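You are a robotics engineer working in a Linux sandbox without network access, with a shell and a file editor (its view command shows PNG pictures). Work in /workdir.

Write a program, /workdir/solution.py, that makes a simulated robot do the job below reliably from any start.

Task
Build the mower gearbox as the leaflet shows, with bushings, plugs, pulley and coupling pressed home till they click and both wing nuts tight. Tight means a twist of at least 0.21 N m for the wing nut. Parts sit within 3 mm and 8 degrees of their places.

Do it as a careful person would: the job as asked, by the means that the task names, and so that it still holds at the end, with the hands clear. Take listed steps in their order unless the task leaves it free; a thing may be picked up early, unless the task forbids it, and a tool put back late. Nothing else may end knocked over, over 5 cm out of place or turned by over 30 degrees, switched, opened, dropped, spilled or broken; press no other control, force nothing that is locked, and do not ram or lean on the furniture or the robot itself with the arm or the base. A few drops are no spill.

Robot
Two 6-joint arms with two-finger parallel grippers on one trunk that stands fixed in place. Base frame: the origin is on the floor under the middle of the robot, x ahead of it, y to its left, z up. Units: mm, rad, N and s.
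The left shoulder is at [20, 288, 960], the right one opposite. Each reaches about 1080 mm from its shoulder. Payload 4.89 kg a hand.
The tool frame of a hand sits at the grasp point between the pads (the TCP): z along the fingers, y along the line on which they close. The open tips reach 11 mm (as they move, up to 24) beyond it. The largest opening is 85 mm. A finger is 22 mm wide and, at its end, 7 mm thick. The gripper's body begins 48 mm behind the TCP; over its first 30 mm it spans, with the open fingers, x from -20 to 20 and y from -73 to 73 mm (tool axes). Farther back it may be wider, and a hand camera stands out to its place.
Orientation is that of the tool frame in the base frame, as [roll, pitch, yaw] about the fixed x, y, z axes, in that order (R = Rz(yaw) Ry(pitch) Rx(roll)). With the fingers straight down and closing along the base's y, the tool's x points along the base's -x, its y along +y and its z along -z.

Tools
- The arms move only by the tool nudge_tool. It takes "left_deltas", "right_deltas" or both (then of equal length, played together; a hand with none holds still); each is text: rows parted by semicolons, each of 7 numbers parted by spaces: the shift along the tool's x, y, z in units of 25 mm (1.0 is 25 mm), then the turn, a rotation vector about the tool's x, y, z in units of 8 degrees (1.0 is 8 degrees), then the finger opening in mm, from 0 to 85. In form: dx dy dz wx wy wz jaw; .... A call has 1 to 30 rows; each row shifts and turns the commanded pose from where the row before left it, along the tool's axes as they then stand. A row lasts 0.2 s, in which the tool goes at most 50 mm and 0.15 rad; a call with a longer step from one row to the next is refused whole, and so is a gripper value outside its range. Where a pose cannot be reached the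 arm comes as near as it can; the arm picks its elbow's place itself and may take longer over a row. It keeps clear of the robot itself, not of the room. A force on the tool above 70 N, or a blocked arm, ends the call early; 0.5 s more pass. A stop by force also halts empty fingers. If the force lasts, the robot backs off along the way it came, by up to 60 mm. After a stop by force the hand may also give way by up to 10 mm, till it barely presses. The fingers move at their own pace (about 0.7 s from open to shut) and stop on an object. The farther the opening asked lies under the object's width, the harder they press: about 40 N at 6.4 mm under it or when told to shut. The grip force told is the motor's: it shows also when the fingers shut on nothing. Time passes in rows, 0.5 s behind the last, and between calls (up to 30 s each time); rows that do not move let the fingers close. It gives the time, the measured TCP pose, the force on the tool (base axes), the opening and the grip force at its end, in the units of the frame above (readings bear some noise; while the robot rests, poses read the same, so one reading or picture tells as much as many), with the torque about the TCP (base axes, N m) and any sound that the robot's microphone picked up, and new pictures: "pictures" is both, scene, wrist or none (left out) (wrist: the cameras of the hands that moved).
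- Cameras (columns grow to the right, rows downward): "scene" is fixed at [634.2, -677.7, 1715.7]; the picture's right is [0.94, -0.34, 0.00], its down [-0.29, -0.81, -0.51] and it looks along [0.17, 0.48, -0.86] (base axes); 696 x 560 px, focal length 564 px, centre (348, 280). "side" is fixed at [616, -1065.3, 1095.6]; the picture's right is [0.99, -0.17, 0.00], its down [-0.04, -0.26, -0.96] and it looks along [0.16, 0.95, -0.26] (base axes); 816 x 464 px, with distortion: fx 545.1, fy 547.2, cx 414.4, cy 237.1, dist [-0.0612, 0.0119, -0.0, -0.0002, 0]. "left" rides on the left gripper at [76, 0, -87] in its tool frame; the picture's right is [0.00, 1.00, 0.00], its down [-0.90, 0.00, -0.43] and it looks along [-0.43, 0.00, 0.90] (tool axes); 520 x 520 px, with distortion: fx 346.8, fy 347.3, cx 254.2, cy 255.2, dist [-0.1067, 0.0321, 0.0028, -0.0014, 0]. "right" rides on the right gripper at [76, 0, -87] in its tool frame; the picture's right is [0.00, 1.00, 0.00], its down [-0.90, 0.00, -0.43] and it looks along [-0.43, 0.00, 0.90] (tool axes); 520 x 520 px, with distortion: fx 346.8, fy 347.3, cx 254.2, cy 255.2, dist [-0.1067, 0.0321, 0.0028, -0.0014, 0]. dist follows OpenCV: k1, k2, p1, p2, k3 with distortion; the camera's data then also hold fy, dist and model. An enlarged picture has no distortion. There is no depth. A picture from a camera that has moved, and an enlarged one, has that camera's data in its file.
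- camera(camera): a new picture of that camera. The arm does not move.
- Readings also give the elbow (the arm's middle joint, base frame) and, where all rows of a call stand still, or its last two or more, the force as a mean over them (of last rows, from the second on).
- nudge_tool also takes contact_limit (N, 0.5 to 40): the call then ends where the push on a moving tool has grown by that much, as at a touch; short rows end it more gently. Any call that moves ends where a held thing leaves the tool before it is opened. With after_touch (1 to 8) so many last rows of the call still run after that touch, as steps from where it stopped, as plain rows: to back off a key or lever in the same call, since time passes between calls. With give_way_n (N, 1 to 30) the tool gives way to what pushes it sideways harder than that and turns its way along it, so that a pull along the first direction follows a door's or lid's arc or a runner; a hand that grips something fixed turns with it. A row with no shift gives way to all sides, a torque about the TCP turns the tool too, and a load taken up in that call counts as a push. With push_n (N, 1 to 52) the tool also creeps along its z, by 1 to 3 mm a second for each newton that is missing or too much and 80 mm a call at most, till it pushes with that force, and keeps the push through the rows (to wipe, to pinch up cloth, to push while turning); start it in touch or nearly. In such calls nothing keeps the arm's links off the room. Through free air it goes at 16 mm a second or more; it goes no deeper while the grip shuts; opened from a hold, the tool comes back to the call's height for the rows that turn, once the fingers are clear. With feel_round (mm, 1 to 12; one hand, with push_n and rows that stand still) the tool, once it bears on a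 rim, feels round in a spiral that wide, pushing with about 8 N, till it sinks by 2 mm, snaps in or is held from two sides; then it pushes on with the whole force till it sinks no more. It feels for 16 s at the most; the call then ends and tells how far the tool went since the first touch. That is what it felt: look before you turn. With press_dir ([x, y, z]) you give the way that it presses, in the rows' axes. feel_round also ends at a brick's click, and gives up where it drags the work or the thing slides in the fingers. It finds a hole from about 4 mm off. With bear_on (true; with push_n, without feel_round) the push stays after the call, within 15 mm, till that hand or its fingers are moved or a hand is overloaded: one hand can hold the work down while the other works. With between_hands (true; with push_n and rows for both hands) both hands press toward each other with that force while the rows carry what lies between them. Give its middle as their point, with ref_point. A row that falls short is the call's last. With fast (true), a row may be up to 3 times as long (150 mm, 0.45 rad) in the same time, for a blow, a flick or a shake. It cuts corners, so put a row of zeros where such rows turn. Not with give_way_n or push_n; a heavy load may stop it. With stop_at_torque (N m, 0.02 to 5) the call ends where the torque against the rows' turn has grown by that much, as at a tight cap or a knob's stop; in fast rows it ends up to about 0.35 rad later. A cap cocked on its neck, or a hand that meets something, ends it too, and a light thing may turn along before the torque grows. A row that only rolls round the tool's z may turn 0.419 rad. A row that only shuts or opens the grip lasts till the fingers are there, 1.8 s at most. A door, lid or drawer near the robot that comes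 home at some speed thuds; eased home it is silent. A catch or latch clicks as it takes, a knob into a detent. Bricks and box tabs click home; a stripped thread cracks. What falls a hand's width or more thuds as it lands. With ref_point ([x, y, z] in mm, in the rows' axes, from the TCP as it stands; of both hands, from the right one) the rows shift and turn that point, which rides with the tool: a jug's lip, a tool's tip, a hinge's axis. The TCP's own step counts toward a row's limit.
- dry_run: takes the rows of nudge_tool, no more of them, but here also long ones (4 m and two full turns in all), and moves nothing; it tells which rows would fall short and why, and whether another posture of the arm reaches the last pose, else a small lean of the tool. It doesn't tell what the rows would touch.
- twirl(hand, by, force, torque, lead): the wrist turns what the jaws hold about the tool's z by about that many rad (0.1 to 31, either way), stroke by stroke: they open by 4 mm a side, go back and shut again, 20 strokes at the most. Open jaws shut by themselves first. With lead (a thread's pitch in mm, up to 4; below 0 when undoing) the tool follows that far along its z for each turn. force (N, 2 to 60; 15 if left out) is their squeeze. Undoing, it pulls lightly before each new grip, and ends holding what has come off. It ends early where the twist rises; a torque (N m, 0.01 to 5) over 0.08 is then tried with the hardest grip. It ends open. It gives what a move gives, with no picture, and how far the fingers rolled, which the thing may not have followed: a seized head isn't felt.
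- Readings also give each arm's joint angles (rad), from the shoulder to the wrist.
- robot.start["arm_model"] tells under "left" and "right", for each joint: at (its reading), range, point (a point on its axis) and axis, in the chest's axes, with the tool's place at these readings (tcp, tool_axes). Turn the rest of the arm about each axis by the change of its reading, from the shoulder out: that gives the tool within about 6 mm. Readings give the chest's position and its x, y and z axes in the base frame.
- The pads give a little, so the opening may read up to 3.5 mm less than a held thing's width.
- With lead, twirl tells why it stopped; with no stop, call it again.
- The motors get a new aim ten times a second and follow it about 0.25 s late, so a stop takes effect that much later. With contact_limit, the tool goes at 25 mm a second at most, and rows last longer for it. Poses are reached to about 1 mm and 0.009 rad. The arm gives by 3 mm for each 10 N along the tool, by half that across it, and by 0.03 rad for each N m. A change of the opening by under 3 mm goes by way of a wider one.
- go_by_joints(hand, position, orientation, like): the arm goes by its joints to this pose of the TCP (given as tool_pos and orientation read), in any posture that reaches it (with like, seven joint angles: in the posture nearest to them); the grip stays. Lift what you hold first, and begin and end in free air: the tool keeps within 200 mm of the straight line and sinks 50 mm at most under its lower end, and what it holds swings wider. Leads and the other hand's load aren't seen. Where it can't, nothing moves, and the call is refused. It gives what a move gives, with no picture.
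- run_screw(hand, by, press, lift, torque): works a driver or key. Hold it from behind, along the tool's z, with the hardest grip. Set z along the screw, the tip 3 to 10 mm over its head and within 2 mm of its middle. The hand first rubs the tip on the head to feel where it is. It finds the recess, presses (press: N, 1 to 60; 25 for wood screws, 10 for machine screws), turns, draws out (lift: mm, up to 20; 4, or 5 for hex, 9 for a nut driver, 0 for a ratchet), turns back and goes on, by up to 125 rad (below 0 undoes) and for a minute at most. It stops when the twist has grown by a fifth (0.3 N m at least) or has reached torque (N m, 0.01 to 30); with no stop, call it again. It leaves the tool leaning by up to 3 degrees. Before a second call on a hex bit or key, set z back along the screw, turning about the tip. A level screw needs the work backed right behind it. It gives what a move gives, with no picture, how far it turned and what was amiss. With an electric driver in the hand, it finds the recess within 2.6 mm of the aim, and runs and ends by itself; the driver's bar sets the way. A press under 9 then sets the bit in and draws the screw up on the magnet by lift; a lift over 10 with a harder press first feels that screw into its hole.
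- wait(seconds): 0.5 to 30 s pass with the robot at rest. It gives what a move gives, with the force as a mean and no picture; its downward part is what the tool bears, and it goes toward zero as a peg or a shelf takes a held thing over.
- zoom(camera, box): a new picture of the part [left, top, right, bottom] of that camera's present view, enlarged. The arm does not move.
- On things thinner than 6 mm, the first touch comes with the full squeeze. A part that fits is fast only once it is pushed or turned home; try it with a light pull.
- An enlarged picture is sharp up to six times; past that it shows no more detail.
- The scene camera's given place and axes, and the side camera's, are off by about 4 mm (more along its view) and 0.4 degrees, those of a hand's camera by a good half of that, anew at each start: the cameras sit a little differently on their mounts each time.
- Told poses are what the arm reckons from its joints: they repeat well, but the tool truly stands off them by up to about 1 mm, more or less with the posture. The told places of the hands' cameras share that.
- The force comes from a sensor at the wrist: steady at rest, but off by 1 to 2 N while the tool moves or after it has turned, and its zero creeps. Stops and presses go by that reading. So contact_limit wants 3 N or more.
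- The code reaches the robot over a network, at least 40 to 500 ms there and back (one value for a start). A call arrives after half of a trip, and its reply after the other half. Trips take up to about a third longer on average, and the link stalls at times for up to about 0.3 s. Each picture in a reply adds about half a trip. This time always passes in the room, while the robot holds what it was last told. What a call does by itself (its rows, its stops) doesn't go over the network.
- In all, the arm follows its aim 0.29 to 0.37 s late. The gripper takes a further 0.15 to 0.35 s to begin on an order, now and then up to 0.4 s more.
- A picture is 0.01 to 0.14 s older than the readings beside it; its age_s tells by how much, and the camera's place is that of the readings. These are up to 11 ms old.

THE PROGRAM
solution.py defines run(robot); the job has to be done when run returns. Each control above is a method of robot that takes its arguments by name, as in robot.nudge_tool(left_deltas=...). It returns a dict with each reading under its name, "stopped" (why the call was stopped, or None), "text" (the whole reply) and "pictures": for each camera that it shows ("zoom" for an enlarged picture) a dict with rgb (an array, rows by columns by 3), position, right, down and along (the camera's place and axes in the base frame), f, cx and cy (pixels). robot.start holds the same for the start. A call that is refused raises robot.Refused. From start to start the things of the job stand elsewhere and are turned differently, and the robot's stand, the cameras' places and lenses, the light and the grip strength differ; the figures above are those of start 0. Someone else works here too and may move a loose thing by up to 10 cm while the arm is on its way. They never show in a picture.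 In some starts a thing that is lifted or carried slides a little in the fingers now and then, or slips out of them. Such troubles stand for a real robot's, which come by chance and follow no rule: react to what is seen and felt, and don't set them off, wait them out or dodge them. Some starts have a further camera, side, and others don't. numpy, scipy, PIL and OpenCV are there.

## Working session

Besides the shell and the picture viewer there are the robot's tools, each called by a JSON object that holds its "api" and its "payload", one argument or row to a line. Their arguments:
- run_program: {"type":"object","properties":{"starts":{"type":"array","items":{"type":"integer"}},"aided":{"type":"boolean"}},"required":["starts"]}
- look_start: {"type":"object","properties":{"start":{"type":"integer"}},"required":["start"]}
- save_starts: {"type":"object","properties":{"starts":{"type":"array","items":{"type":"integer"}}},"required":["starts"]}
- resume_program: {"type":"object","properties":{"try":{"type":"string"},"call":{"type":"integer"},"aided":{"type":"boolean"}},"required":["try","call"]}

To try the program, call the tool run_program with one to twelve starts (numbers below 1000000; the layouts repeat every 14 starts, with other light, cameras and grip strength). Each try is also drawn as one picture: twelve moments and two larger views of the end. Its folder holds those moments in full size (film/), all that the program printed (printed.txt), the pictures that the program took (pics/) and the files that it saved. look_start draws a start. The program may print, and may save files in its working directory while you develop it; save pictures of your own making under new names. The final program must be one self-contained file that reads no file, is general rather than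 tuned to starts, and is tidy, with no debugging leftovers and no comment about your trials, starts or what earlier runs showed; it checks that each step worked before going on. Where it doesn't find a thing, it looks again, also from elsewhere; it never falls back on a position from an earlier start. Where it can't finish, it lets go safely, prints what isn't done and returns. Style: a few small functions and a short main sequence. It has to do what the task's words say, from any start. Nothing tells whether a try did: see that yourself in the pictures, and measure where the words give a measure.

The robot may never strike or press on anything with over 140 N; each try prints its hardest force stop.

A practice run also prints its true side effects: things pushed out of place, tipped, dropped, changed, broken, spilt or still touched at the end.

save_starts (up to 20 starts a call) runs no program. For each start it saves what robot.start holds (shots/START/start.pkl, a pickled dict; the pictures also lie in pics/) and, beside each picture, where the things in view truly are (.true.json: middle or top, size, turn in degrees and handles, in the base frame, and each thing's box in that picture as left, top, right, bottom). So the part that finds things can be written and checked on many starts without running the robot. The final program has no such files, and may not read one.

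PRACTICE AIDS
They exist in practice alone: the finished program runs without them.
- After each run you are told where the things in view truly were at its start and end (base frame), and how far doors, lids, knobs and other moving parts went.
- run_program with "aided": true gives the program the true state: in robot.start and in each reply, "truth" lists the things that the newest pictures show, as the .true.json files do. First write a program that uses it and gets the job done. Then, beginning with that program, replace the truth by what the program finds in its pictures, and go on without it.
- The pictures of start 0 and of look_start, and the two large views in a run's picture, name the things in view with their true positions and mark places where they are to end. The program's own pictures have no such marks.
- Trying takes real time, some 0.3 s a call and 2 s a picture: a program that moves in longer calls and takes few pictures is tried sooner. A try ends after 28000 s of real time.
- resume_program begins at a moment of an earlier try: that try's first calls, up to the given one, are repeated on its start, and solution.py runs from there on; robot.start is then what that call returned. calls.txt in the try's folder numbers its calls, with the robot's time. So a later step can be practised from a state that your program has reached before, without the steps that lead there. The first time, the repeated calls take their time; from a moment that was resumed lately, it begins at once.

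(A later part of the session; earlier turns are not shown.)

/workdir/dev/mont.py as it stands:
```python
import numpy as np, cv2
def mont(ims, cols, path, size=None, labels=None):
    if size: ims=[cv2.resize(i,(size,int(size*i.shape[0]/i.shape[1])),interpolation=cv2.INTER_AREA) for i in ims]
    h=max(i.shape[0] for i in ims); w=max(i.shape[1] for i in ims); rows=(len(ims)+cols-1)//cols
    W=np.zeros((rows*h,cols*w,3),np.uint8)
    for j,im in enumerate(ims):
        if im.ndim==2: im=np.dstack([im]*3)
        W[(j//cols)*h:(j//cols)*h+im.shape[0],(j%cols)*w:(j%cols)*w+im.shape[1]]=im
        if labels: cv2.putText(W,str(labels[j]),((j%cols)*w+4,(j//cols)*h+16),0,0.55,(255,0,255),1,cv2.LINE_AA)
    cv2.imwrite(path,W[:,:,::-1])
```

```bash
cd /workdir; cut -c1-220 runs/032_start14/printed.txt | head -230
```

```text
   8 big base(827.7 -101.4 739.6 y-90 t0 s0.61) 
  13 big rack(913.2 -385.7 739.9 y-90 t0 s0.51) 
  19 big leaflet(1037.6 -79.4 740.0 y7 t0 s0.59) 
  53 mount right [-1.2 1.4 -1.6] [0.1 0.2 -0.1] [-0.0 -0.0 -0.2] 6 
 126 big gasket(917.9 143.7 754.1 y80 t0 s0.74) 
 130 big cover(715.2 211.3 740.1 y26 t0 s0.79) 
 176 mount left [0.3 -1.2 1.4] [0.0 -0.0 0.1] [-0.2 0.4 -0.3] 8 
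 215 survey base(829.5 -100.2 739.6 y-90 t0 s0.61) rack(913.2 -385.7 739.9 y-90 t0 s0.51) leaflet(1037.6 -79.4 740.0 y7 t0 s0.59) stand(917.9 143.7 740.1 y80 t0 s1.00) pin(913.2 -431.7 745.9 y-90 t0 s1.00) pin(913.3 -475
 215 STEP bushing 
 215 plan bushing(714.2 -61.3 740.0 y1 t0 s0.74) left [0.0 -0.0] [0.0 0.0] (24.0 6.5 9) seat 
 223 close bushing(715.1 -61.0 740.0 y-1 t0 s0.81) [0.9 0.3 -0.0] v35
 223 plan bushing(715.1 -61.0 740.0 y-1 t0 s0.81) left [0.0 -0.0] [0.0 0.0] (24.0 6.5 9) seat 
 230 picked 23.7 24.0 [-0.1 0.1 -0.6] 
 234 held steady 0.84 [0.2 0.1 0.0] tilt 0.0 slid 0.83 [0.2 0.1 -0.1] tilt 0.0 v36
 234 align frame 0.04 [0.4 0.0 0.0] move [0.1 -0.6 -3.5] [-0.0 -0.0 0.0] v36
 238 sunk 9.3 [-0.7 0.6 -0.1] 
    heard: snap
 246 pressed [-0.7 0.3 -0.6] [0.2 0.4 1.8] {'heard': 1, 'snap': 1} 
 250 inspect bushing(829.8 -39.4 755.6 y-0 t0 s0.84) [-0.0 -0.1 -0.4] v37
 250 STEP bushing 
 250 plan bushing(718.5 6.7 740.0 y-1 t0 s0.74) left [0.0 5.0] [0.0 5.0] (24.0 6.5 9) seat 
 254 close bushing(719.3 6.9 740.0 y-1 t0 s0.82) [0.9 0.2 0.0] v38
 254 plan bushing(719.3 6.9 740.0 y-1 t0 s0.82) left [0.0 5.0] [0.0 5.0] (24.0 6.5 9) seat 
 261 picked 23.1 24.0 [-0.1 -0.0 0.1] 
 265 held steady 0.85 [0.1 -0.1 -0.1] tilt 0.0 slid 0.84 [0.3 -0.1 -0.3] tilt 0.0 v39
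 265 align frame 0.15 [0.1 -0.2 0.0] move [0.2 -0.5 -2.8] [-0.0 0.0 0.0] v39
 269 sunk 16.8 [-0.7 -0.2 -0.4] 
 270 held steady 0.82 [-0.7 0.1 -0.4] tilt 0.6 slid 0.82 [-0.7 0.1 -0.4] tilt 0.6 v40
 270 align frame 0.16 [-0.1 -0.0 0.0] move [-0.2 -0.3 0.2] [-0.6 0.1 0.0] v40
 274 sunk 17.5 [-0.1 0.0 -0.4] 
 294 sunk 7.1 [-0.2 1.2 0.4] 
    heard: snap
 303 pressed [0.2 -0.2 -1.5] [1.0 0.7 1.9] {'heard': 2, 'snap': 2} 
 306 inspect bushing(829.4 -80.0 756.3 y-2 t0 s0.80) [0.0 -0.0 0.3] v41
 306 STEP bushing 
 306 plan bushing(803.2 -283.2 740.0 y-1 t0 s0.64) right [0.0 -0.0] [0.0 0.0] (24.0 6.5 9) seat 
 321 close bushing(804.3 -282.8 740.0 y0 t0 s0.72) [1.1 0.4 -0.0] v42
 321 plan bushing(804.3 -282.8 740.0 y0 t0 s0.72) right [0.0 -0.0] [0.0 0.0] (24.0 6.5 9) seat 
 328 picked 23.1 24.0 [0.1 0.4 0.5] 
 332 held steady 0.78 [0.5 0.1 -0.0] tilt 0.0 slid 0.78 [0.5 0.1 -0.1] tilt 0.0 v43
 332 align frame 0.03 [0.3 -0.1 0.0] move [0.4 -0.4 -2.1] [-0.0 0.0 -0.0] v43
 336 sunk 16.8 [0.6 -0.4 0.0] 
 338 held steady 0.76 [-0.8 0.0 -0.4] tilt 0.8 slid 0.76 [-0.8 0.0 -0.4] tilt 0.8 v44
 338 align frame 0.05 [0.5 0.1 0.0] move [0.5 0.0 0.5] [-0.4 -0.7 0.0] v44
 342 sunk 17.2 [-0.3 0.3 -0.6] 
   stop: stopped in row 3 (right hand): it sank and bears again, or is held from two sides; the commanded pose is now the measured one [ 829.88 -121.03  798.92] w 23.1
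 351 sunk 9.1 [0.2 0.6 -0.8] 
    heard: snap
 359 pressed [0.3 -0.5 0.6] [-0.9 -0.3 1.5] {'heard': 3, 'snap': 3} 
 363 inspect bushing(830.0 -120.4 755.3 y-0 t0 s0.80) [-0.0 -0.1 -0.7] v45
 363 STEP bushing 
 363 plan bushing(681.5 -218.1 740.0 y2 t0 s0.58) right [0.0 -0.0] [0.0 0.0] (24.0 6.5 9) seat 
 368 close bushing(682.3 -217.7 740.0 y7 t0 s0.74) [0.8 0.3 -0.1] v46
 368 plan bushing(682.3 -217.7 740.0 y7 t0 s0.74) right [0.0 -0.0] [0.0 0.0] (23.9 6.5 9) seat 
 374 picked 22.9 23.9 [0.4 -0.2 -0.2] 
 378 held steady 0.78 [0.5 -0.0 -0.1] tilt 0.1 slid 0.79 [0.8 -0.0 -0.7] tilt 0.3 v47
 378 align frame 0.05 [0.1 0.1 0.0] move [0.7 -1.0 -2.8] [-0.1 -0.1 -0.0] v47
 380 held steady 0.78 [0.1 -0.0 -0.1] tilt 0.6 slid 0.78 [0.1 -0.0 -0.1] tilt 0.6 v48
 380 align frame 0.05 [0.3 0.0 0.0] move [0.0 0.3 -0.7] [-0.3 -0.6 -0.0] v48
 384 sunk 17.0 [-1.4 -0.8 0.7] 
 386 held steady 0.76 [-0.4 0.0 -0.4] tilt 0.0 slid 0.76 [-0.4 0.0 -0.4] tilt 0.0 v49
 386 align frame 0.06 [0.2 -0.1 0.0] move [0.4 -0.2 0.7] [-0.0 -0.0 -0.0] v49
 390 sunk 17.4 [-1.4 -0.3 1.1] 
   stop: stopped in row 3 (right hand): it sank and bears again, or is held from two sides; the commanded pose is now the measured one [ 829.77 -161.02  798.69] w 22.9
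 395 sunk 8.2 [0.0 -0.3 0.2] 
    heard: snap
 404 pressed [0.0 0.1 0.7] [0.3 -0.2 1.5] {'heard': 4, 'snap': 4} 
 407 inspect bushing(829.8 -161.1 755.8 y8 t0 s0.79) [0.0 -0.1 -0.2] v50
 407 STEP pinion 
 407 plan pinion(963.5 -25.1 740.0 y5 t0 s0.59) right [15.0 20.0] [15.0 20.0] (10.0 6.5 -1) seat 
 412 close pinion(964.6 -25.0 740.0 y5 t0 s0.54) [1.1 0.1 -0.0] v51
 412 plan pinion(964.6 -25.0 740.0 y5 t0 s0.54) right [15.0 20.0] [15.0 20.0] (10.0 6.5 -1) seat 
 419 picked 9.9 10.0 [0.4 0.7 0.4] 
 422 held steady 0.61 [0.1 -0.0 -0.0] tilt 1.0 slid 0.60 [0.4 0.0 -0.3] tilt 1.1 v52
 422 align frame 0.63 [0.4 0.0 0.0] move [1.1 0.4 -1.8] [0.5 -0.8 0.0] v52
 425 held steady 0.62 [0.1 0.1 -0.1] tilt 0.3 slid 0.62 [0.1 0.1 -0.1] tilt 0.3 v53
 425 align frame 0.64 [0.7 0.2 0.0] move [0.3 -0.0 -0.2] [-0.2 -0.2 0.0] v53
 430 sunk 0.2 [0.1 0.1 2.7] 
 433 inspect pinion(830.1 -39.2 755.4 y5 t0 s0.62) [-0.0 0.0 -0.6] v54
 433 STEP pin 
 433 plan pin(913.2 -431.7 745.9 y-90 t0 s1.00) right [15.0 -0.0] [15.0 -0.0] (10.0 6.5 1.8) seat 
 440 close pin(914.9 -430.8 745.9 y-94 t0 s0.68) [1.6 0.9 -0.0] v55
 440 plan pin(914.9 -430.8 745.9 y-94 t0 s0.68) right [15.0 -0.0] [15.0 -0.0] (9.9 6.5 1.8) seat 
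 447 picked 9.9 9.9 [-0.1 -0.3 -0.4] 
 453 held steady 0.66 [-0.1 -0.1 -0.0] tilt 0.0 slid 0.65 [0.3 0.1 -0.8] tilt 0.0 v56
 453 align frame 0.21 [0.2 0.1 0.0] move [-0.7 -0.4 -3.0] [-0.0 0.0 -0.0] v56
 458 sunk 2.4 [0.1 0.0 -0.4] 
 462 inspect pin(829.6 -79.8 756.1 y-89 t0 s0.78) [0.0 -0.1 0.1] v57
 462 STEP pin 
 462 plan pin(913.3 -475.7 745.9 y-90 t0 s1.00) right [15.0 -0.0] [15.0 -0.0] (10.0 6.5 -1) seat 
 468 close pin(914.8 -475.0 745.9 y-92 t0 s0.68) [1.6 0.8 -0.0] v58
 468 plan pin(914.8 -475.0 745.9 y-92 t0 s0.68) right [15.0 -0.0] [15.0 -0.0] (10.0 6.5 -1) seat 
 475 picked 9.9 10.0 [0.1 -0.4 0.6] 
 480 held steady 0.68 [-0.3 -0.1 -0.1] tilt 0.5 slid 0.68 [-0.2 -0.1 -0.3] tilt 0.5 v59
 480 align frame 0.30 [0.2 -0.1 0.0] move [-0.9 -0.8 -3.0] [-0.4 0.2 0.0] v59
 483 held steady 0.69 [0.0 -0.0 -0.0] tilt 0.4 slid 0.69 [0.0 -0.0 -0.0] tilt 0.4 v60
 483 align frame 0.29 [0.2 0.0 -0.0] move [-0.8 -0.2 0.3] [0.2 0.4 -0.0] v60
 488 sunk -0.0 [-0.6 0.3 0.5] 
 492 inspect pin(829.7 -120.4 755.5 y-94 t0 s0.80) [0.0 -0.1 -0.5] v61
 492 STEP gear 
 492 plan gear(777.2 -400.7 740.0 y22 t0 s0.50) right [15.0 10.0] [-90.0 10.0] (34.7 6.5 0) seat 
 498 close gear(778.5 -400.8 739.9 y22 t0 s0.63) [1.3 -0.1 -0.1] v62
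 498 plan gear(778.5 -400.8 739.9 y22 t0 s0.63) right [15.0 10.0] [-90.0 10.0] (34.7 6.5 0) seat 
 507 picked 34.3 34.7 [0.1 0.6 -0.0] 
 512 held steady 0.62 [-0.0 -0.3 -0.3] tilt 0.6 slid 0.61 [-0.0 -0.5 -0.5] tilt 0.5 v63
 512 align frame 0.74 [0.0 -0.6 0.0] move [-0.9 0.5 -4.3] [-0.5 0.2 6.8] v63
 515 held steady 0.62 [0.0 -0.1 -0.2] tilt 0.5 slid 0.62 [0.0 -0.1 -0.2] tilt 0.5 v64
 515 align frame 0.67 [0.3 -0.2 0.0] move [-0.2 -0.2 0.3] [0.4 0.2 0.8] v64
 522 sunk 0.0 [0.5 0.9 0.1] 
 525 inspect gear(829.5 -80.3 777.6 y-76 t0 s0.61) [-0.2 -0.1 0.6] v65
 525 STEP spacer 
 525 plan spacer(637.5 -19.6 740.0 y3 t0 s0.63) right [-75.0 -0.0] [-75.0 -0.0] (17.9 6.5 18.4) seat 
 530 close spacer(638.8 -19.2 740.0 y4 t0 s0.75) [1.3 0.3 0.0] v66
 530 plan spacer(638.8 -19.2 740.0 y4 t0 s0.75) right [-75.0 -0.0] [-75.0 -0.0] (17.9 6.5 18.4) seat 
 537 picked 17.9 17.9 [0.4 0.2 0.4] 
 541 held steady 0.68 [0.1 0.1 -0.2] tilt 0.1 slid 0.71 [0.2 -0.3 -0.8] tilt 0.3 v67
 541 align frame 0.42 [0.1 -0.2 0.0] move [0.7 0.2 -2.5] [0.1 -0.1 -0.0] v67
 546 sunk 18.9 [0.0 0.3 0.3] 
 550 inspect spacer(829.5 -120.6 777.3 y0 t0 s0.49) [-0.1 -0.0 0.3] v68
 550 STEP gear 
 550 plan gear(799.1 -529.8 740.0 y24 t0 s0.47) right [-75.0 -0.0] [-75.0 0.0] (34.5 6.5 0) seat 
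 556 close gear(800.3 -530.0 740.0 y24 t0 s0.61) [1.2 -0.1 0.0] v69
 556 plan gear(800.3 -530.0 740.0 y24 t0 s0.61) right [-75.0 -0.0] [-75.0 0.0] (34.5 6.5 0) seat 
 564 picked 34.3 34.5 [-0.4 -0.1 0.4] 
 570 held steady 0.56 [0.1 -0.2 0.0] tilt 0.5 slid 0.56 [0.0 -0.2 0.0] tilt 0.5 v70
 570 align frame 0.63 [-0.1 -0.1 0.0] move [-1.6 0.7 -4.5] [-0.5 -0.3 3.3] v70
 573 held steady 0.60 [-0.0 0.0 -0.0] tilt 0.0 slid 0.60 [-0.0 0.0 -0.0] tilt 0.0 v71
 573 align frame 0.60 [0.0 -0.3 0.0] move [-0.4 0.4 -0.0] [-0.0 0.0 -0.1] v71
 579 sunk 0.2 [-0.3 0.2 0.2] 
 583 inspect gear(829.7 -120.5 787.6 y27 t0 s0.61) [0.2 0.2 -0.4] v72
 583 STEP spacer 
 583 plan spacer(734.4 -461.9 740.0 y5 t0 s0.56) right [-75.0 -0.0] [-75.0 -0.0] (17.9 6.5 1) seat 
 589 close spacer(736.2 -462.0 740.0 y7 t0 s0.68) [1.8 -0.1 0.0] v73
 589 plan spacer(736.2 -462.0 740.0 y7 t0 s0.68) right [-75.0 -0.0] [-75.0 0.0] (17.9 6.5 1) seat 
 596 picked 17.7 17.9 [0.4 0.1 -0.0] 
 602 held steady 0.65 [0.2 -0.5 -0.2] tilt 0.0 slid 0.65 [0.4 -1.2 -1.3] tilt 0.0 v74
 602 align frame 0.33 [0.1 -0.2 0.0] move [1.4 -0.5 -1.6] [0.0 -0.0 0.0] v74
 604 held steady 0.65 [0.0 -0.1 -0.1] tilt 0.6 slid 0.65 [0.0 -0.1 -0.1] tilt 0.9 v75
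 604 align frame 0.34 [0.3 -0.1 0.0] move [0.4 -0.1 0.8] [0.6 0.2 0.0] v75
 610 sunk 0.8 [0.0 -0.3 -0.1] 
 613 inspect spacer(829.8 -80.0 798.3 y8 t0 s0.53) [0.0 0.0 0.3] v76
 613 STEP output 
 613 plan output(957.3 -370.2 740.0 y-4 t0 s0.47) right [-75.0 -0.0] [-75.0 -0.0] (9.9 6.5 -1) seat 
 619 close output(957.4 -370.1 739.9 y-5 t0 s0.70) [0.1 0.1 -0.0] v77
 619 plan output(957.4 -370.1 739.9 y-5 t0 s0.70) right [-75.0 -0.0] [-75.0 -0.0] (9.9 6.5 -1) seat 
 626 picked 9.6 9.9 [0.2 0.3 0.0] 
 631 held steady 0.63 [0.1 -0.3 -0.0] tilt 0.5 slid 0.65 [0.2 -0.3 0.1] tilt 0.0 v78
 631 align frame 0.43 [-0.1 -0.4 0.0] move [-0.4 -0.5 -3.5] [-0.3 -0.4 5.6] v78
 634 held steady 0.64 [-0.0 0.0 0.0] tilt 0.0 slid 0.65 [-0.0 0.0 0.0] tilt 0.0 v79
 634 align frame 0.45 [0.1 -0.2 0.0] move [-0.1 0.1 -0.6] [-0.0 0.0 0.8] v79
 639 sunk 0.4 [-0.5 -0.4 0.7] 
 642 inspect output(829.8 -161.0 756.6 y2 t0 s0.65) [0.1 0.1 0.6] v80
 642 STEP gasket 
 642 plan gasket(917.9 143.7 754.1 y80 t0 s0.74) left [80.1 -0.0] [-269.9 0.0] (9.7 4.0 14.8) seat 
 658 close gasket(917.0 144.5 753.9 y80 t0 s0.83) [-0.9 0.8 -0.2] v81
 658 plan gasket(917.0 144.5 753.9 y80 t0 s0.83) left [79.9 -0.0] [-269.9 0.0] (9.7 4.0 14.8) seat 
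 665 picked 9.1 9.7 [-0.3 -0.2 -1.0] 
 670 held steady 0.76 [0.0 -0.1 -0.1] tilt 0.9 slid 0.77 [0.0 -0.0 -0.2] tilt 0.8 v82
 670 align frame 0.73 [0.2 0.2 0.0] move [0.6 -0.0 -5.2] [0.4 -0.7 -0.1] v82
 676 sunk 14.4 [1.0 0.4 0.1] 
 679 inspect gasket(829.5 -100.0 779.9 y90 t0 s0.69) [-0.2 -0.0 -0.1] v83
 679 STEP cover 
 679 plan cover(714.5 212.6 739.6 y26 t0 s0.79) right [25.7 5.0] [-269.9 5.0] (22.0 6.5 -1) seat 
 699 close cover(714.6 212.5 739.7 y26 t0 s0.69) [0.1 -0.1 0.1] v84
 699 plan cover(714.6 212.5 739.7 y26 t0 s0.69) right [25.8 5.0] [-269.9 5.0] (22.0 6.5 -1) seat 
 706 picked 22.1 22.0 [-0.6 -0.2 0.1] 
 711 held steady 0.74 [-0.0 -0.2 0.4] tilt 0.0 slid 0.74 [-0.0 -0.3 0.5] tilt 0.0 v85
 711 align frame 0.68 [-0.3 -0.3 0.0] move [-0.7 -2.2 -2.5] [-0.0 0.0 -0.2] v85
 714 held steady 0.74 [0.0 -0.0 0.1] tilt 0.5 slid 0.74 [0.0 -0.0 0.1] tilt 0.5 v86
 714 align frame 0.60 [0.1 -0.1 0.0] move [-0.3 -0.3 -0.5] [-0.4 0.3 -0.2] v86
 721 sunk -0.3 [0.1 0.2 -0.9] 
 724 inspect cover(829.5 -100.5 781.6 y90 t0 s0.59) [-0.0 -0.1 0.1] v87
 724 STEP nut 
 724 plan nut(692.3 -370.5 740.0 y-92 t0 s0.55) right [88.1 -0.0] [90.0 -0.0] (14.0 6.5 4.5) seat 
 732 close nut(693.4 -370.8 740.0 y-92 t0 s0.68) [1.1 -0.3 -0.0] v88
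 732 plan nut(693.4 -370.8 740.0 y-92 t0 s0.68) right [88.1 -0.0] [90.0 -0.0] (14.0 6.5 4.5) seat 
 738 picked 14.0 14.0 [0.4 -0.6 -0.8] 
 743 held steady 0.62 [0.0 -0.2 -0.2] tilt 0.6 slid 0.64 [0.0 1.4 -2.5] tilt 0.8 v89
 743 align frame 0.54 [0.0 0.4 0.0] move [1.6 -1.1 -3.5] [-0.5 -0.1 0.0] v89
 746 held steady 0.64 [-0.0 0.1 -0.2] tilt 0.6 slid 0.65 [-0.0 0.1 -0.2] tilt 0.6 v90
 746 align frame 0.34 [0.0 -0.1 0.0] move [0.2 -0.5 -0.1] [-0.5 -0.4 -0.0] v90
 751 sunk 5.9 [0.1 -0.4 3.7] 
 784 stroke 208 twist 0.12 [0.6 0.9 -0.2] [-1.2 5.4 -3.8] True 
 820 stroke 184 twist 0.07 [0.8 1.3 -1.0] [2.7 5.2 -3.9] True 
 855 stroke 194 twist 0.11 [0.5 0.8 -1.1] [-1.1 5.4 -3.6] True 
 892 stroke 206 twist 0.05 [1.4 0.5 -0.3] [-1.4 11.7 -4.3] True 
 908 stroke 180 twist 0.07 [1.0 0.7 -0.2] [3.4 10.5 0.6] False 
 945 stroke 180 twist 0.07 [1.0 0.4 -0.0] [-1.4 11.9 -3.9] True 
 980 stroke 181 twist 0.04 [1.0 -0.3 -1.4] [-4.5 21.7 -3.7] True 
1016 stroke 175 twist 0.09 [0.9 0.5 0.1] [2.5 5.4 -3.3] True 
1050 stroke 184 twist 0.10 [1.2 0.6 -0.6] [0.3 9.0 -3.2] True 
1066 stroke 180 twist 0.11 [0.9 0.7 -1.1] [-1.7 8.6 1.4] False 
1082 stroke 180 twist 0.08 [0.7 0.6 -0.3] [-0.6 8.6 1.7] False 
1114 stroke 169 twist 0.46 [0.5 0.6 -1.0] [-1.9 3.0 -3.7] True 
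1118 inspect nut(789.4 -100.5 814.4 y-126 t0 s0.70) [0.0 -0.1 -1.1] v91
1118 STEP nut 
Traceback (most recent call last):
  File "solution.py", line 1467, in run
    install(bench, step)
    ~~~~~~~^^^^^^^^^^^^^
  File "solution.py", line 1439, in install
    plan = fetch(bench, step.kind, Target(seat[:3, 3], 0, facings, how.low, how.high))
  File "solution.py", line 1268, in fetch
    raise Trouble(f"no hand can take the {kind}")
<run_path>.Trouble: no hand can take the nut
```

```bash
cd /workdir/dev; export OMP_NUM_THREADS=1 OPENBLAS_NUM_THREADS=1; cat view.py; python view.py 032_start14 39,40,43,44,47,49 3 520
```

```text
# view.py RUN tag|a-b [cols] [size]: overlays of logged fits
import sys,glob
from data import *
def rundir(r): return glob.glob(f'/workdir/runs/{r}*')[0]
def getview(r,n):
    d=pickle.load(open(f'{rundir(r)}/v%03d.pkl'%n,'rb'))
    v=View(dict(rgb=cv2.imdecode(d['png'],1),f=d['f'],cx=d['lens'][0,2],cy=d['lens'][1,2]),d['T'],d['white']); v.d=d; v.n=n
    f=hand_boxes(d['width'],d['width'],.5)[:8]; f[:,0,0]=0
    for c in corners(f): v.blot(carried(d['tool'],c))
    v.fixed=[Thing(*t) for t in d['fixed']]; v.loose=[Thing(*t) for t in d['loose']]
    return v
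def shown(r):
    out=[]
    try:
        f=open(rundir(r)+'/shown.pkl','rb')
        while 1: out.append(pickle.load(f))
    except (EOFError,FileNotFoundError): return out
if __name__=='__main__':
    r,sel=sys.argv[1:3]; S=shown(r)
    if sel[0].isdigit():
        ns=[n for p in sel.split(',') for n in (range(int(p.split('-')[0]),int(p.split('-')[-1])+1))]
    else: ns=sorted({s[1] for s in S if s[0]==sel})
    ims=[];lab=[]
    for n in ns:
        v=getview(r,n); im=v.rgb.copy(); l=f'{n}'
        for s,col in zip([s for s in S if s[1]==n],((255,0,255),(0,255,255),(0,255,0))):
            t=Thing(s[2],s[3]); l+=f' {s[0]} {s[4]:.2f}'
            if len(sys.argv)>5: continue
            for u in v.project(carried(t.pose,v.outline(t,[o for o in t.neighbours(v.fixed,0) if norm(o.middle-t.middle)>3 or o.kind!=t.kind] if s[0]!='held' else ())[0])):
                if abs(u).max()<2000: cv2.circle(im,(int(u[0]*8),int(u[1]*8)),9,col,-1,cv2.LINE_AA,3)
        im[v.free==0]=im[v.free==0]//2+40
        ims.append(im[::-1,::-1].copy()); lab.append(l)
    mont(ims,int(sys.argv[3]) if len(sys.argv)>3 else 4,'/workdir/pics/m.png',int(sys.argv[4]) if len(sys.argv)>4 else 400,lab)
```

View /workdir/dev/pics/m.png

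```text
The path /workdir/dev/pics/m.png does not exist. Please provide a valid path.
```

View /workdir/pics/m.png

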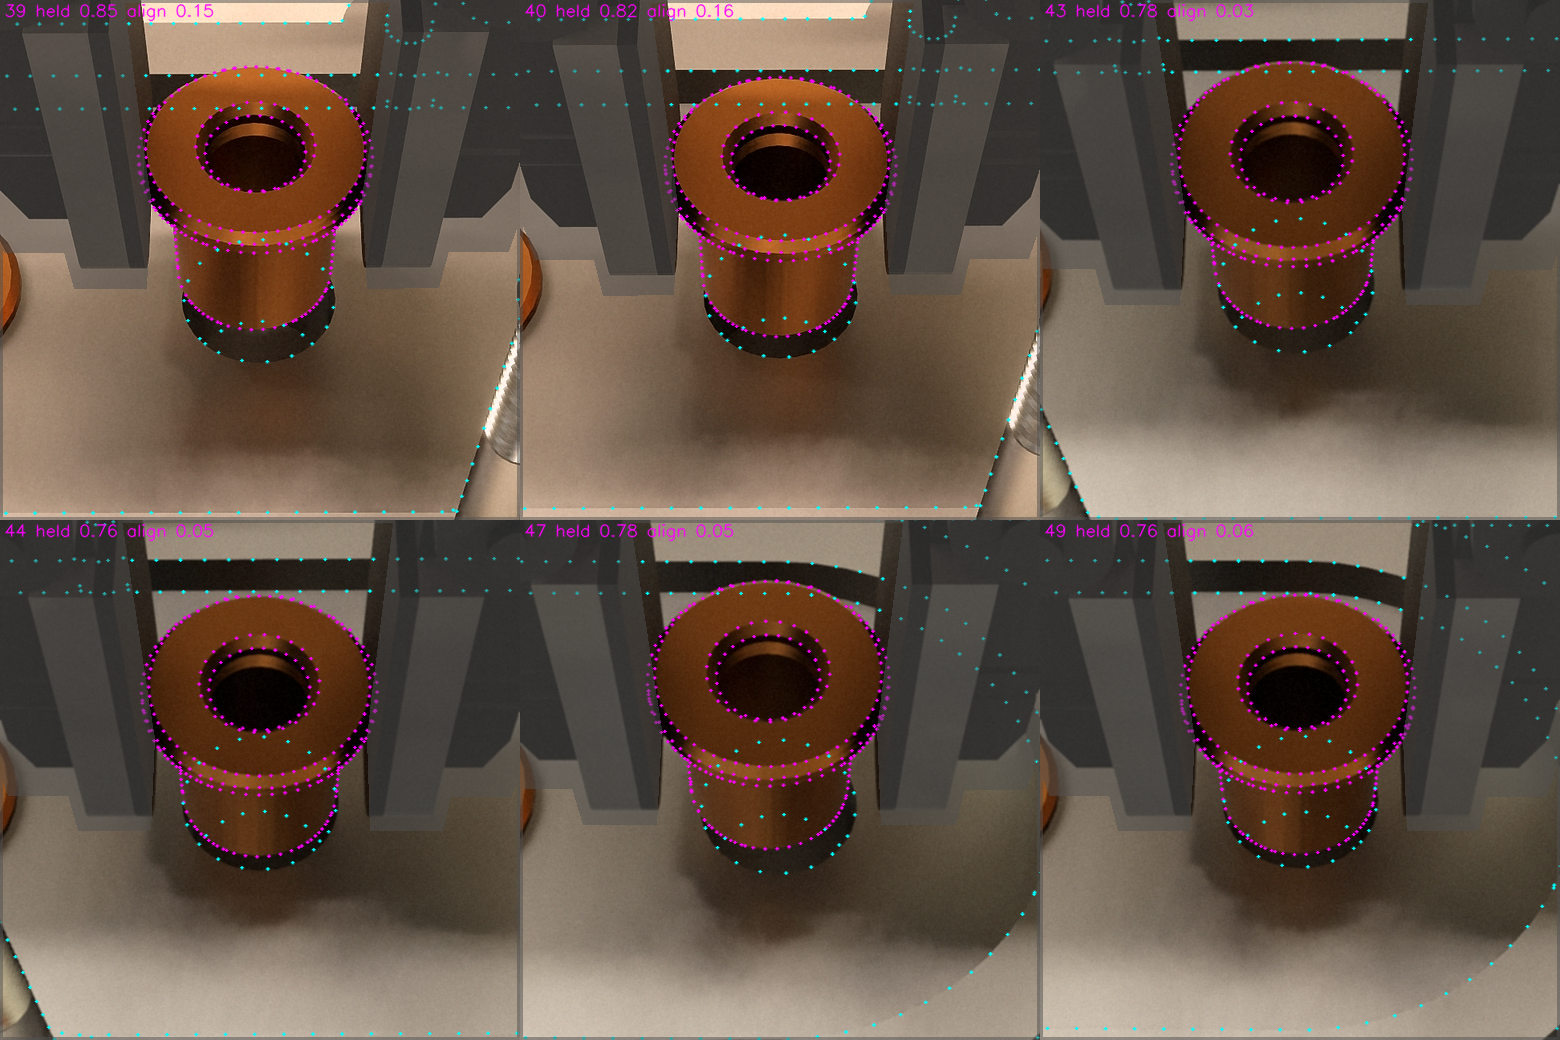

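```bash
cd /workdir; grep -v "plan \|close " runs/032_start0/printed.txt | cut -c1-190 | sed -n '9,75p'; grep stroke runs/032_start0/printed.txt
```

```text
 196 STEP bushing 
 210 picked 23.6 24.0 [0.9 -0.6 0.2] 
 212 held steady 0.84 [0.8 -0.0 -0.0] tilt 0.3 slid 0.84 [0.8 -0.0 -0.0] tilt 0.3 v36
 212 align frame 0.04 [-0.1 -0.1 0.0] move [0.3 -0.1 -2.2] [0.2 -0.2 -0.0] v36
 216 sunk 8.5 [0.3 -0.2 -0.1] 
    heard: snap
 224 pressed [-0.3 -0.4 -0.4] [-0.1 -0.2 1.3] {'heard': 1, 'snap': 1} 
 227 inspect bushing(829.4 -39.9 756.0 y-2 t0 s0.84) [0.0 0.1 0.0] v37
 227 STEP bushing 
 236 picked 23.2 24.0 [0.3 -0.3 0.7] 
 240 held steady 0.84 [0.0 -0.1 0.1] tilt 0.0 slid 0.84 [-0.0 -0.1 0.1] tilt 0.2 v39
 240 align frame 0.14 [0.3 -0.1 0.0] move [0.4 -0.4 -2.7] [0.0 0.0 -0.0] v39
 243 sunk 17.0 [-0.4 -0.1 0.3] 
 244 held steady 0.83 [-0.6 -0.0 -0.3] tilt 0.8 slid 0.83 [-0.6 -0.0 -0.3] tilt 0.8 v40
 244 align frame 0.14 [0.0 -0.2 0.0] move [0.5 -0.1 0.2] [0.2 -0.8 -0.0] v40
 247 sunk 18.2 [-1.3 0.0 0.4] 
   stop: stopped in row 3 (left hand): it sank and bears again, or is held from two sides; the commanded pose is now the measured one [828.78 -80.81 798.73] w 23.2
 252 sunk 9.1 [0.1 -0.3 -0.4] 
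    heard: snap
 260 pressed [-0.1 -0.1 -1.2] [-0.3 0.4 1.5] {'heard': 2, 'snap': 2} 
 263 inspect bushing(829.5 -80.6 755.6 y0 t0 s0.84) [-0.0 0.1 -0.4] v41
 263 STEP bushing 
 283 picked 23.2 24.0 [0.6 0.1 0.4] 
 286 held steady 0.80 [0.3 -0.1 0.0] tilt 0.7 slid 0.80 [0.3 -0.1 0.0] tilt 0.7 v43
 286 align frame 0.06 [0.4 -0.1 0.0] move [1.1 -0.4 -2.4] [-0.1 -0.7 -0.0] v43
 288 held steady 0.83 [-0.0 -0.0 0.0] tilt 0.6 slid 0.83 [-0.0 0.0 -0.0] tilt 0.6 v44
 288 align frame 0.06 [0.5 0.1 0.0] move [-0.1 0.2 -0.4] [0.3 0.5 0.0] v44
 292 sunk 9.0 [-0.2 0.3 0.0] 
    heard: snap
 299 pressed [0.6 -0.3 0.5] [0.2 0.0 1.4] {'heard': 3, 'snap': 3} 
 302 inspect bushing(829.9 -120.9 756.1 y-3 t0 s0.84) [0.0 0.0 0.1] v45
 302 STEP bushing 
 312 picked 22.8 24.0 [-0.0 -0.1 0.2] 
 316 held steady 0.82 [0.0 0.1 0.0] tilt 0.0 slid 0.82 [-0.0 0.1 0.0] tilt 0.0 v47
 316 align frame 0.07 [0.2 0.1 0.0] move [0.0 0.7 -2.9] [0.0 -0.0 -0.0] v47
 319 sunk 9.3 [-0.3 -0.2 -0.4] 
    heard: snap
 327 pressed [0.1 0.1 0.7] [0.2 -0.3 1.6] {'heard': 4, 'snap': 4} 
 330 inspect bushing(829.6 -161.4 756.7 y-2 t0 s0.82) [0.0 -0.0 0.7] v48
 330 STEP pinion 
 340 picked 10.0 10.0 [-0.0 -0.1 -0.4] 
 343 held steady 0.63 [0.4 0.3 0.1] tilt 1.3 slid 0.64 [0.2 0.2 0.3] tilt 1.1 v50
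 343 align frame 0.67 [0.4 0.2 0.0] move [1.0 0.7 -4.4] [0.5 -1.2 0.0] v50
 345 held steady 0.65 [-0.0 0.0 0.0] tilt 0.0 slid 0.66 [-0.0 0.0 0.0] tilt 0.0 v51
 345 align frame 0.68 [0.3 0.5 0.0] move [0.4 -0.3 0.2] [0.0 -0.0 -0.0] v51
 348 sunk 19.0 [-0.4 0.2 -1.3] 
 349 held steady 0.63 [-1.8 -0.4 -0.5] tilt 0.2 slid 0.63 [-1.9 -0.4 -0.5] tilt 0.3 v52
 349 align frame 0.67 [0.4 0.5 0.0] move [1.3 0.5 0.3] [-0.2 0.0 -0.0] v52
 351 held steady 0.62 [0.3 0.1 -0.3] tilt 0.3 slid 0.62 [0.3 0.1 -0.3] tilt 0.3 v53
 351 align frame 0.65 [0.3 0.5 0.0] move [-0.3 -0.1 -0.0] [0.1 -0.3 -0.0] v53
 354 sunk 20.2 [-0.6 -0.2 -0.6] 
   stop: stopped in row 3 (right hand): it sank and bears again, or is held from two sides; the commanded pose is now the measured one [827.49 -40.91 841.92] w 10.0
    heard: pop
    heard: snap
 368 sunk 1.4 [-2.1 -0.5 4.2] 
 372 inspect pinion(830.0 -39.9 756.3 y4 t0 s0.66) [0.1 -0.4 0.3] v54
 372 STEP pin 
 384 picked 10.0 10.0 [-0.3 0.2 -0.4] 
 389 held steady 0.69 [0.2 -0.1 -0.0] tilt 0.5 slid 0.67 [0.7 0.1 -0.9] tilt 0.2 v56
 389 align frame 0.24 [0.3 0.0 0.0] move [-1.2 -0.1 -3.6] [0.1 0.4 0.0] v56
 391 held steady 0.70 [-0.0 0.1 -0.0] tilt 0.0 slid 0.71 [-0.0 0.1 -0.0] tilt 0.0 v57
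 391 align frame 0.24 [0.2 -0.1 0.0] move [-0.6 0.3 -0.2] [0.0 -0.0 -0.0] v57
 395 sunk 1.4 [0.2 -0.6 -0.5] 
 398 inspect pin(829.6 -80.4 756.0 y-84 t0 s0.79) [-0.1 0.2 -0.0] v58
 398 STEP pin 
 410 picked 10.0 10.0 [1.1 0.1 0.8] 
 415 held steady 0.76 [0.3 -0.0 -0.0] tilt 0.3 slid 0.75 [0.3 0.0 -0.0] tilt 0.3 v60
 663 stroke 180 twist 0.04 [0.6 -0.6 -0.3] [-5.5 -8.0 2.2] False 
 678 stroke 180 twist 0.07 [0.8 0.0 -0.8] [-6.6 -4.9 2.1] False 
 692 stroke 180 twist 0.05 [0.7 -0.3 -0.7] [-3.1 -5.1 1.1] False 
 705 stroke 180 twist 0.03 [0.6 -0.3 -1.1] [-3.8 -5.2 1.3] False 
 720 stroke 180 twist 0.06 [0.6 0.1 -1.2] [-4.2 -5.3 3.1] False 
 734 stroke 180 twist 0.06 [0.9 -0.8 -0.1] [-5.7 -7.5 0.6] False 
 748 stroke 180 twist 0.01 [0.7 -1.0 -0.1] [-5.6 -7.7 1.5] False 
 762 stroke 180 twist 0.05 [0.7 -0.1 -0.9] [-6.4 -4.4 2.2] False 
 776 stroke 180 twist 0.06 [0.8 0.0 -0.3] [-4.9 -2.4 2.1] False 
 790 stroke 180 twist 0.06 [0.7 -0.4 0.1] [-4.5 -5.4 1.4] False 
 804 stroke 180 twist 0.08 [0.8 -0.5 -0.5] [-3.7 -5.3 1.4] False 
 835 stroke 237 twist 0.44 [0.2 -0.6 -0.5] [-6.2 -5.5 -2.6] True 
```

```bash
cd /workdir; grep -h -i "left the\|leaves\|slip\|no longer" -r runs/*/printed.txt runs/*/calls.txt 2>/dev/null | cut -c1-260 | sort | uniq -c | sort -rn | head -12; grep -h -o "heard: .*" runs/*/printed.txt | cut -c1-40 | sort | uniq -c | sort -rn | head -20; grep -o "cpu [0-9]*" runs/032*/printed.txt; ls runs/032_start0 | grep -v pkl; ls -la --time-style=full-iso runs/032_start0/v001.pkl runs/032_start0/v08[0-9].pkl | tail -3;  cat dev/data.py
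```

```text
     17 heard: snap
      8 heard: snap|stopped in row 11 (right han
      6 heard: pop
      2 heard: snap']
      1 heard: snap|stopped in row 13 (right han
      1 heard: snap|stopped in row 12 (right han
      1 heard: snap|stopped in row 10 (right han
      1 heard: snap, snap|stopped in row 14 (rig
      1 heard: pop|stopped in row 9 (right hand)
      1 heard: pop|stopped in row 3 (left hand):
      1 heard: pop|stopped in row 17 (left hand)
      1 heard: pop']
runs/032_start0/printed.txt:cpu 48
runs/032_start14/printed.txt:cpu 46
calls.txt
film
film.png
pics
printed.txt
solution.py
-rw-r--r-- 1 agent agent 402766 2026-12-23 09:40:45.289062431 +0000 runs/032_start0/v087.pkl
-rw-r--r-- 1 agent agent 361133 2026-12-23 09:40:55.555432519 +0000 runs/032_start0/v088.pkl
-rw-r--r-- 1 agent agent 416610 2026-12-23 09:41:12.217504647 +0000 runs/032_start0/v089.pkl
import pickle,glob,numpy as np,cv2
from sol import *
from mont import mont
np.set_printoptions(precision=2,suppress=True,linewidth=200)
NAMES={'pinion shaft':'pinion','output gear shaft':'output','axle pin':'pin','double gear':'gear','spacer ring':'spacer','fiber gasket':'gasket','gearbox cover':'cover','flanged bushing':'bushing','wing nut':'nut','grease plug':'plug'}
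def campose(P):
    T=np.eye(4); T[:3,:3]=np.array([P['right'],P['down'],P['along']]).T; T[:3,3]=P['position']; return T
def load(s):
    D=pickle.load(open(glob.glob(f'/workdir/runs/0[23][90]_start{s}/data.pkl')[0],'rb'))
    for v in D['views']:
        v['P']['rgb']=cv2.imdecode(v['P']['rgb'],1); v['T']=campose(v['P'])
    tr={}
    for v in D['views']:
        for t in v['truth']: tr[(t['name'],*t['centre'])]=t
    D['things']=[truth_thing(t) for t in tr.values() if t['name'] in NAMES]
    return D
def truth_thing(t):
    return Thing(NAMES[t['name']],shift(*t['centre'][:2],t['foot_top_z'][0])@turn(z=t['yaw']))
def draw(view,things,k=1,others=(),col=(255,0,255)):
    im=cv2.resize(view.rgb,None,fx=k,fy=k,interpolation=cv2.INTER_CUBIC)
    for t in things:
        for u in view.project(carried(t.pose,view.outline(t,others)[0])):
            if abs(u).max()<2000: cv2.circle(im,(int(((u[0]+.5)*k-.5)*8),int(((u[1]+.5)*k-.5)*8)),7,col,-1,cv2.LINE_AA,3)
    return im
def crop(view,thing,size=260,mm=None,others=(),dots=True):
    g=view.grain(thing.middle); mm=mm or 1.15*np.hypot(2*thing.shape.radius,thing.shape.height)
    k=size/(mm/g); c=view.project(thing.middle)
    M=np.array([[-k,0,size/2+k*c[0]],[0,-k,size/2+k*c[1]]])
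    im=cv2.warpAffine(view.rgb,M,(size,size),flags=cv2.INTER_CUBIC)
    if dots:
        for u in view.project(carried(thing.pose,view.outline(thing,others)[0])):
            u=M@[*u,1]; cv2.circle(im,(int(u[0]*8),int(u[1]*8)),6,(255,0,255),-1,cv2.LINE_AA,3)
    return im
```

```bash
cd /workdir; ls -la --time-style=full-iso runs/032_start0/v001.pkl runs/032_start0/printed.txt runs/032_start0/film.png; tail -5 runs/032_start0/calls.txt | cut -c1-200; for r in 009 010 012 013 014; do ls -d runs/${r}*; done; grep -h "stopped in" -r runs/*/printed.txt | sed 's/.*stopped in row [0-9]* ([a-z ]*)//' | cut -c1-60 | sed 's/[0-9.]\+/N/g' | sort | uniq -c | sort -rn | head -20
```

```text
-rw-r--r-- 1 agent agent 1339984 1970-01-01 00:00:00.000000000 +0000 runs/032_start0/film.png
-rw-r--r-- 1 agent agent   14272 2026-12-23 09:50:17.401951697 +0000 runs/032_start0/printed.txt
-rw-r--r-- 1 agent agent  431022 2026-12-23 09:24:35.466472733 +0000 runs/032_start0/v001.pkl
396 834.3 s nudge_tool
397 835.3 s nudge_tool
398 836.7 s nudge_tool
399 838.3 s nudge_tool
400 838.4 s zoom
runs/009_start0
runs/010_start0
runs/012_start0
runs/013_start0
runs/013_start14
runs/014_start0
runs/014_start14
     54 : 
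     15 : it sank and bears again, or is held from two sides; the co
      5 : the force on the tool changed by as much as was asked; the
      1 : the torque grew by the amount asked; the commanded pose is
```

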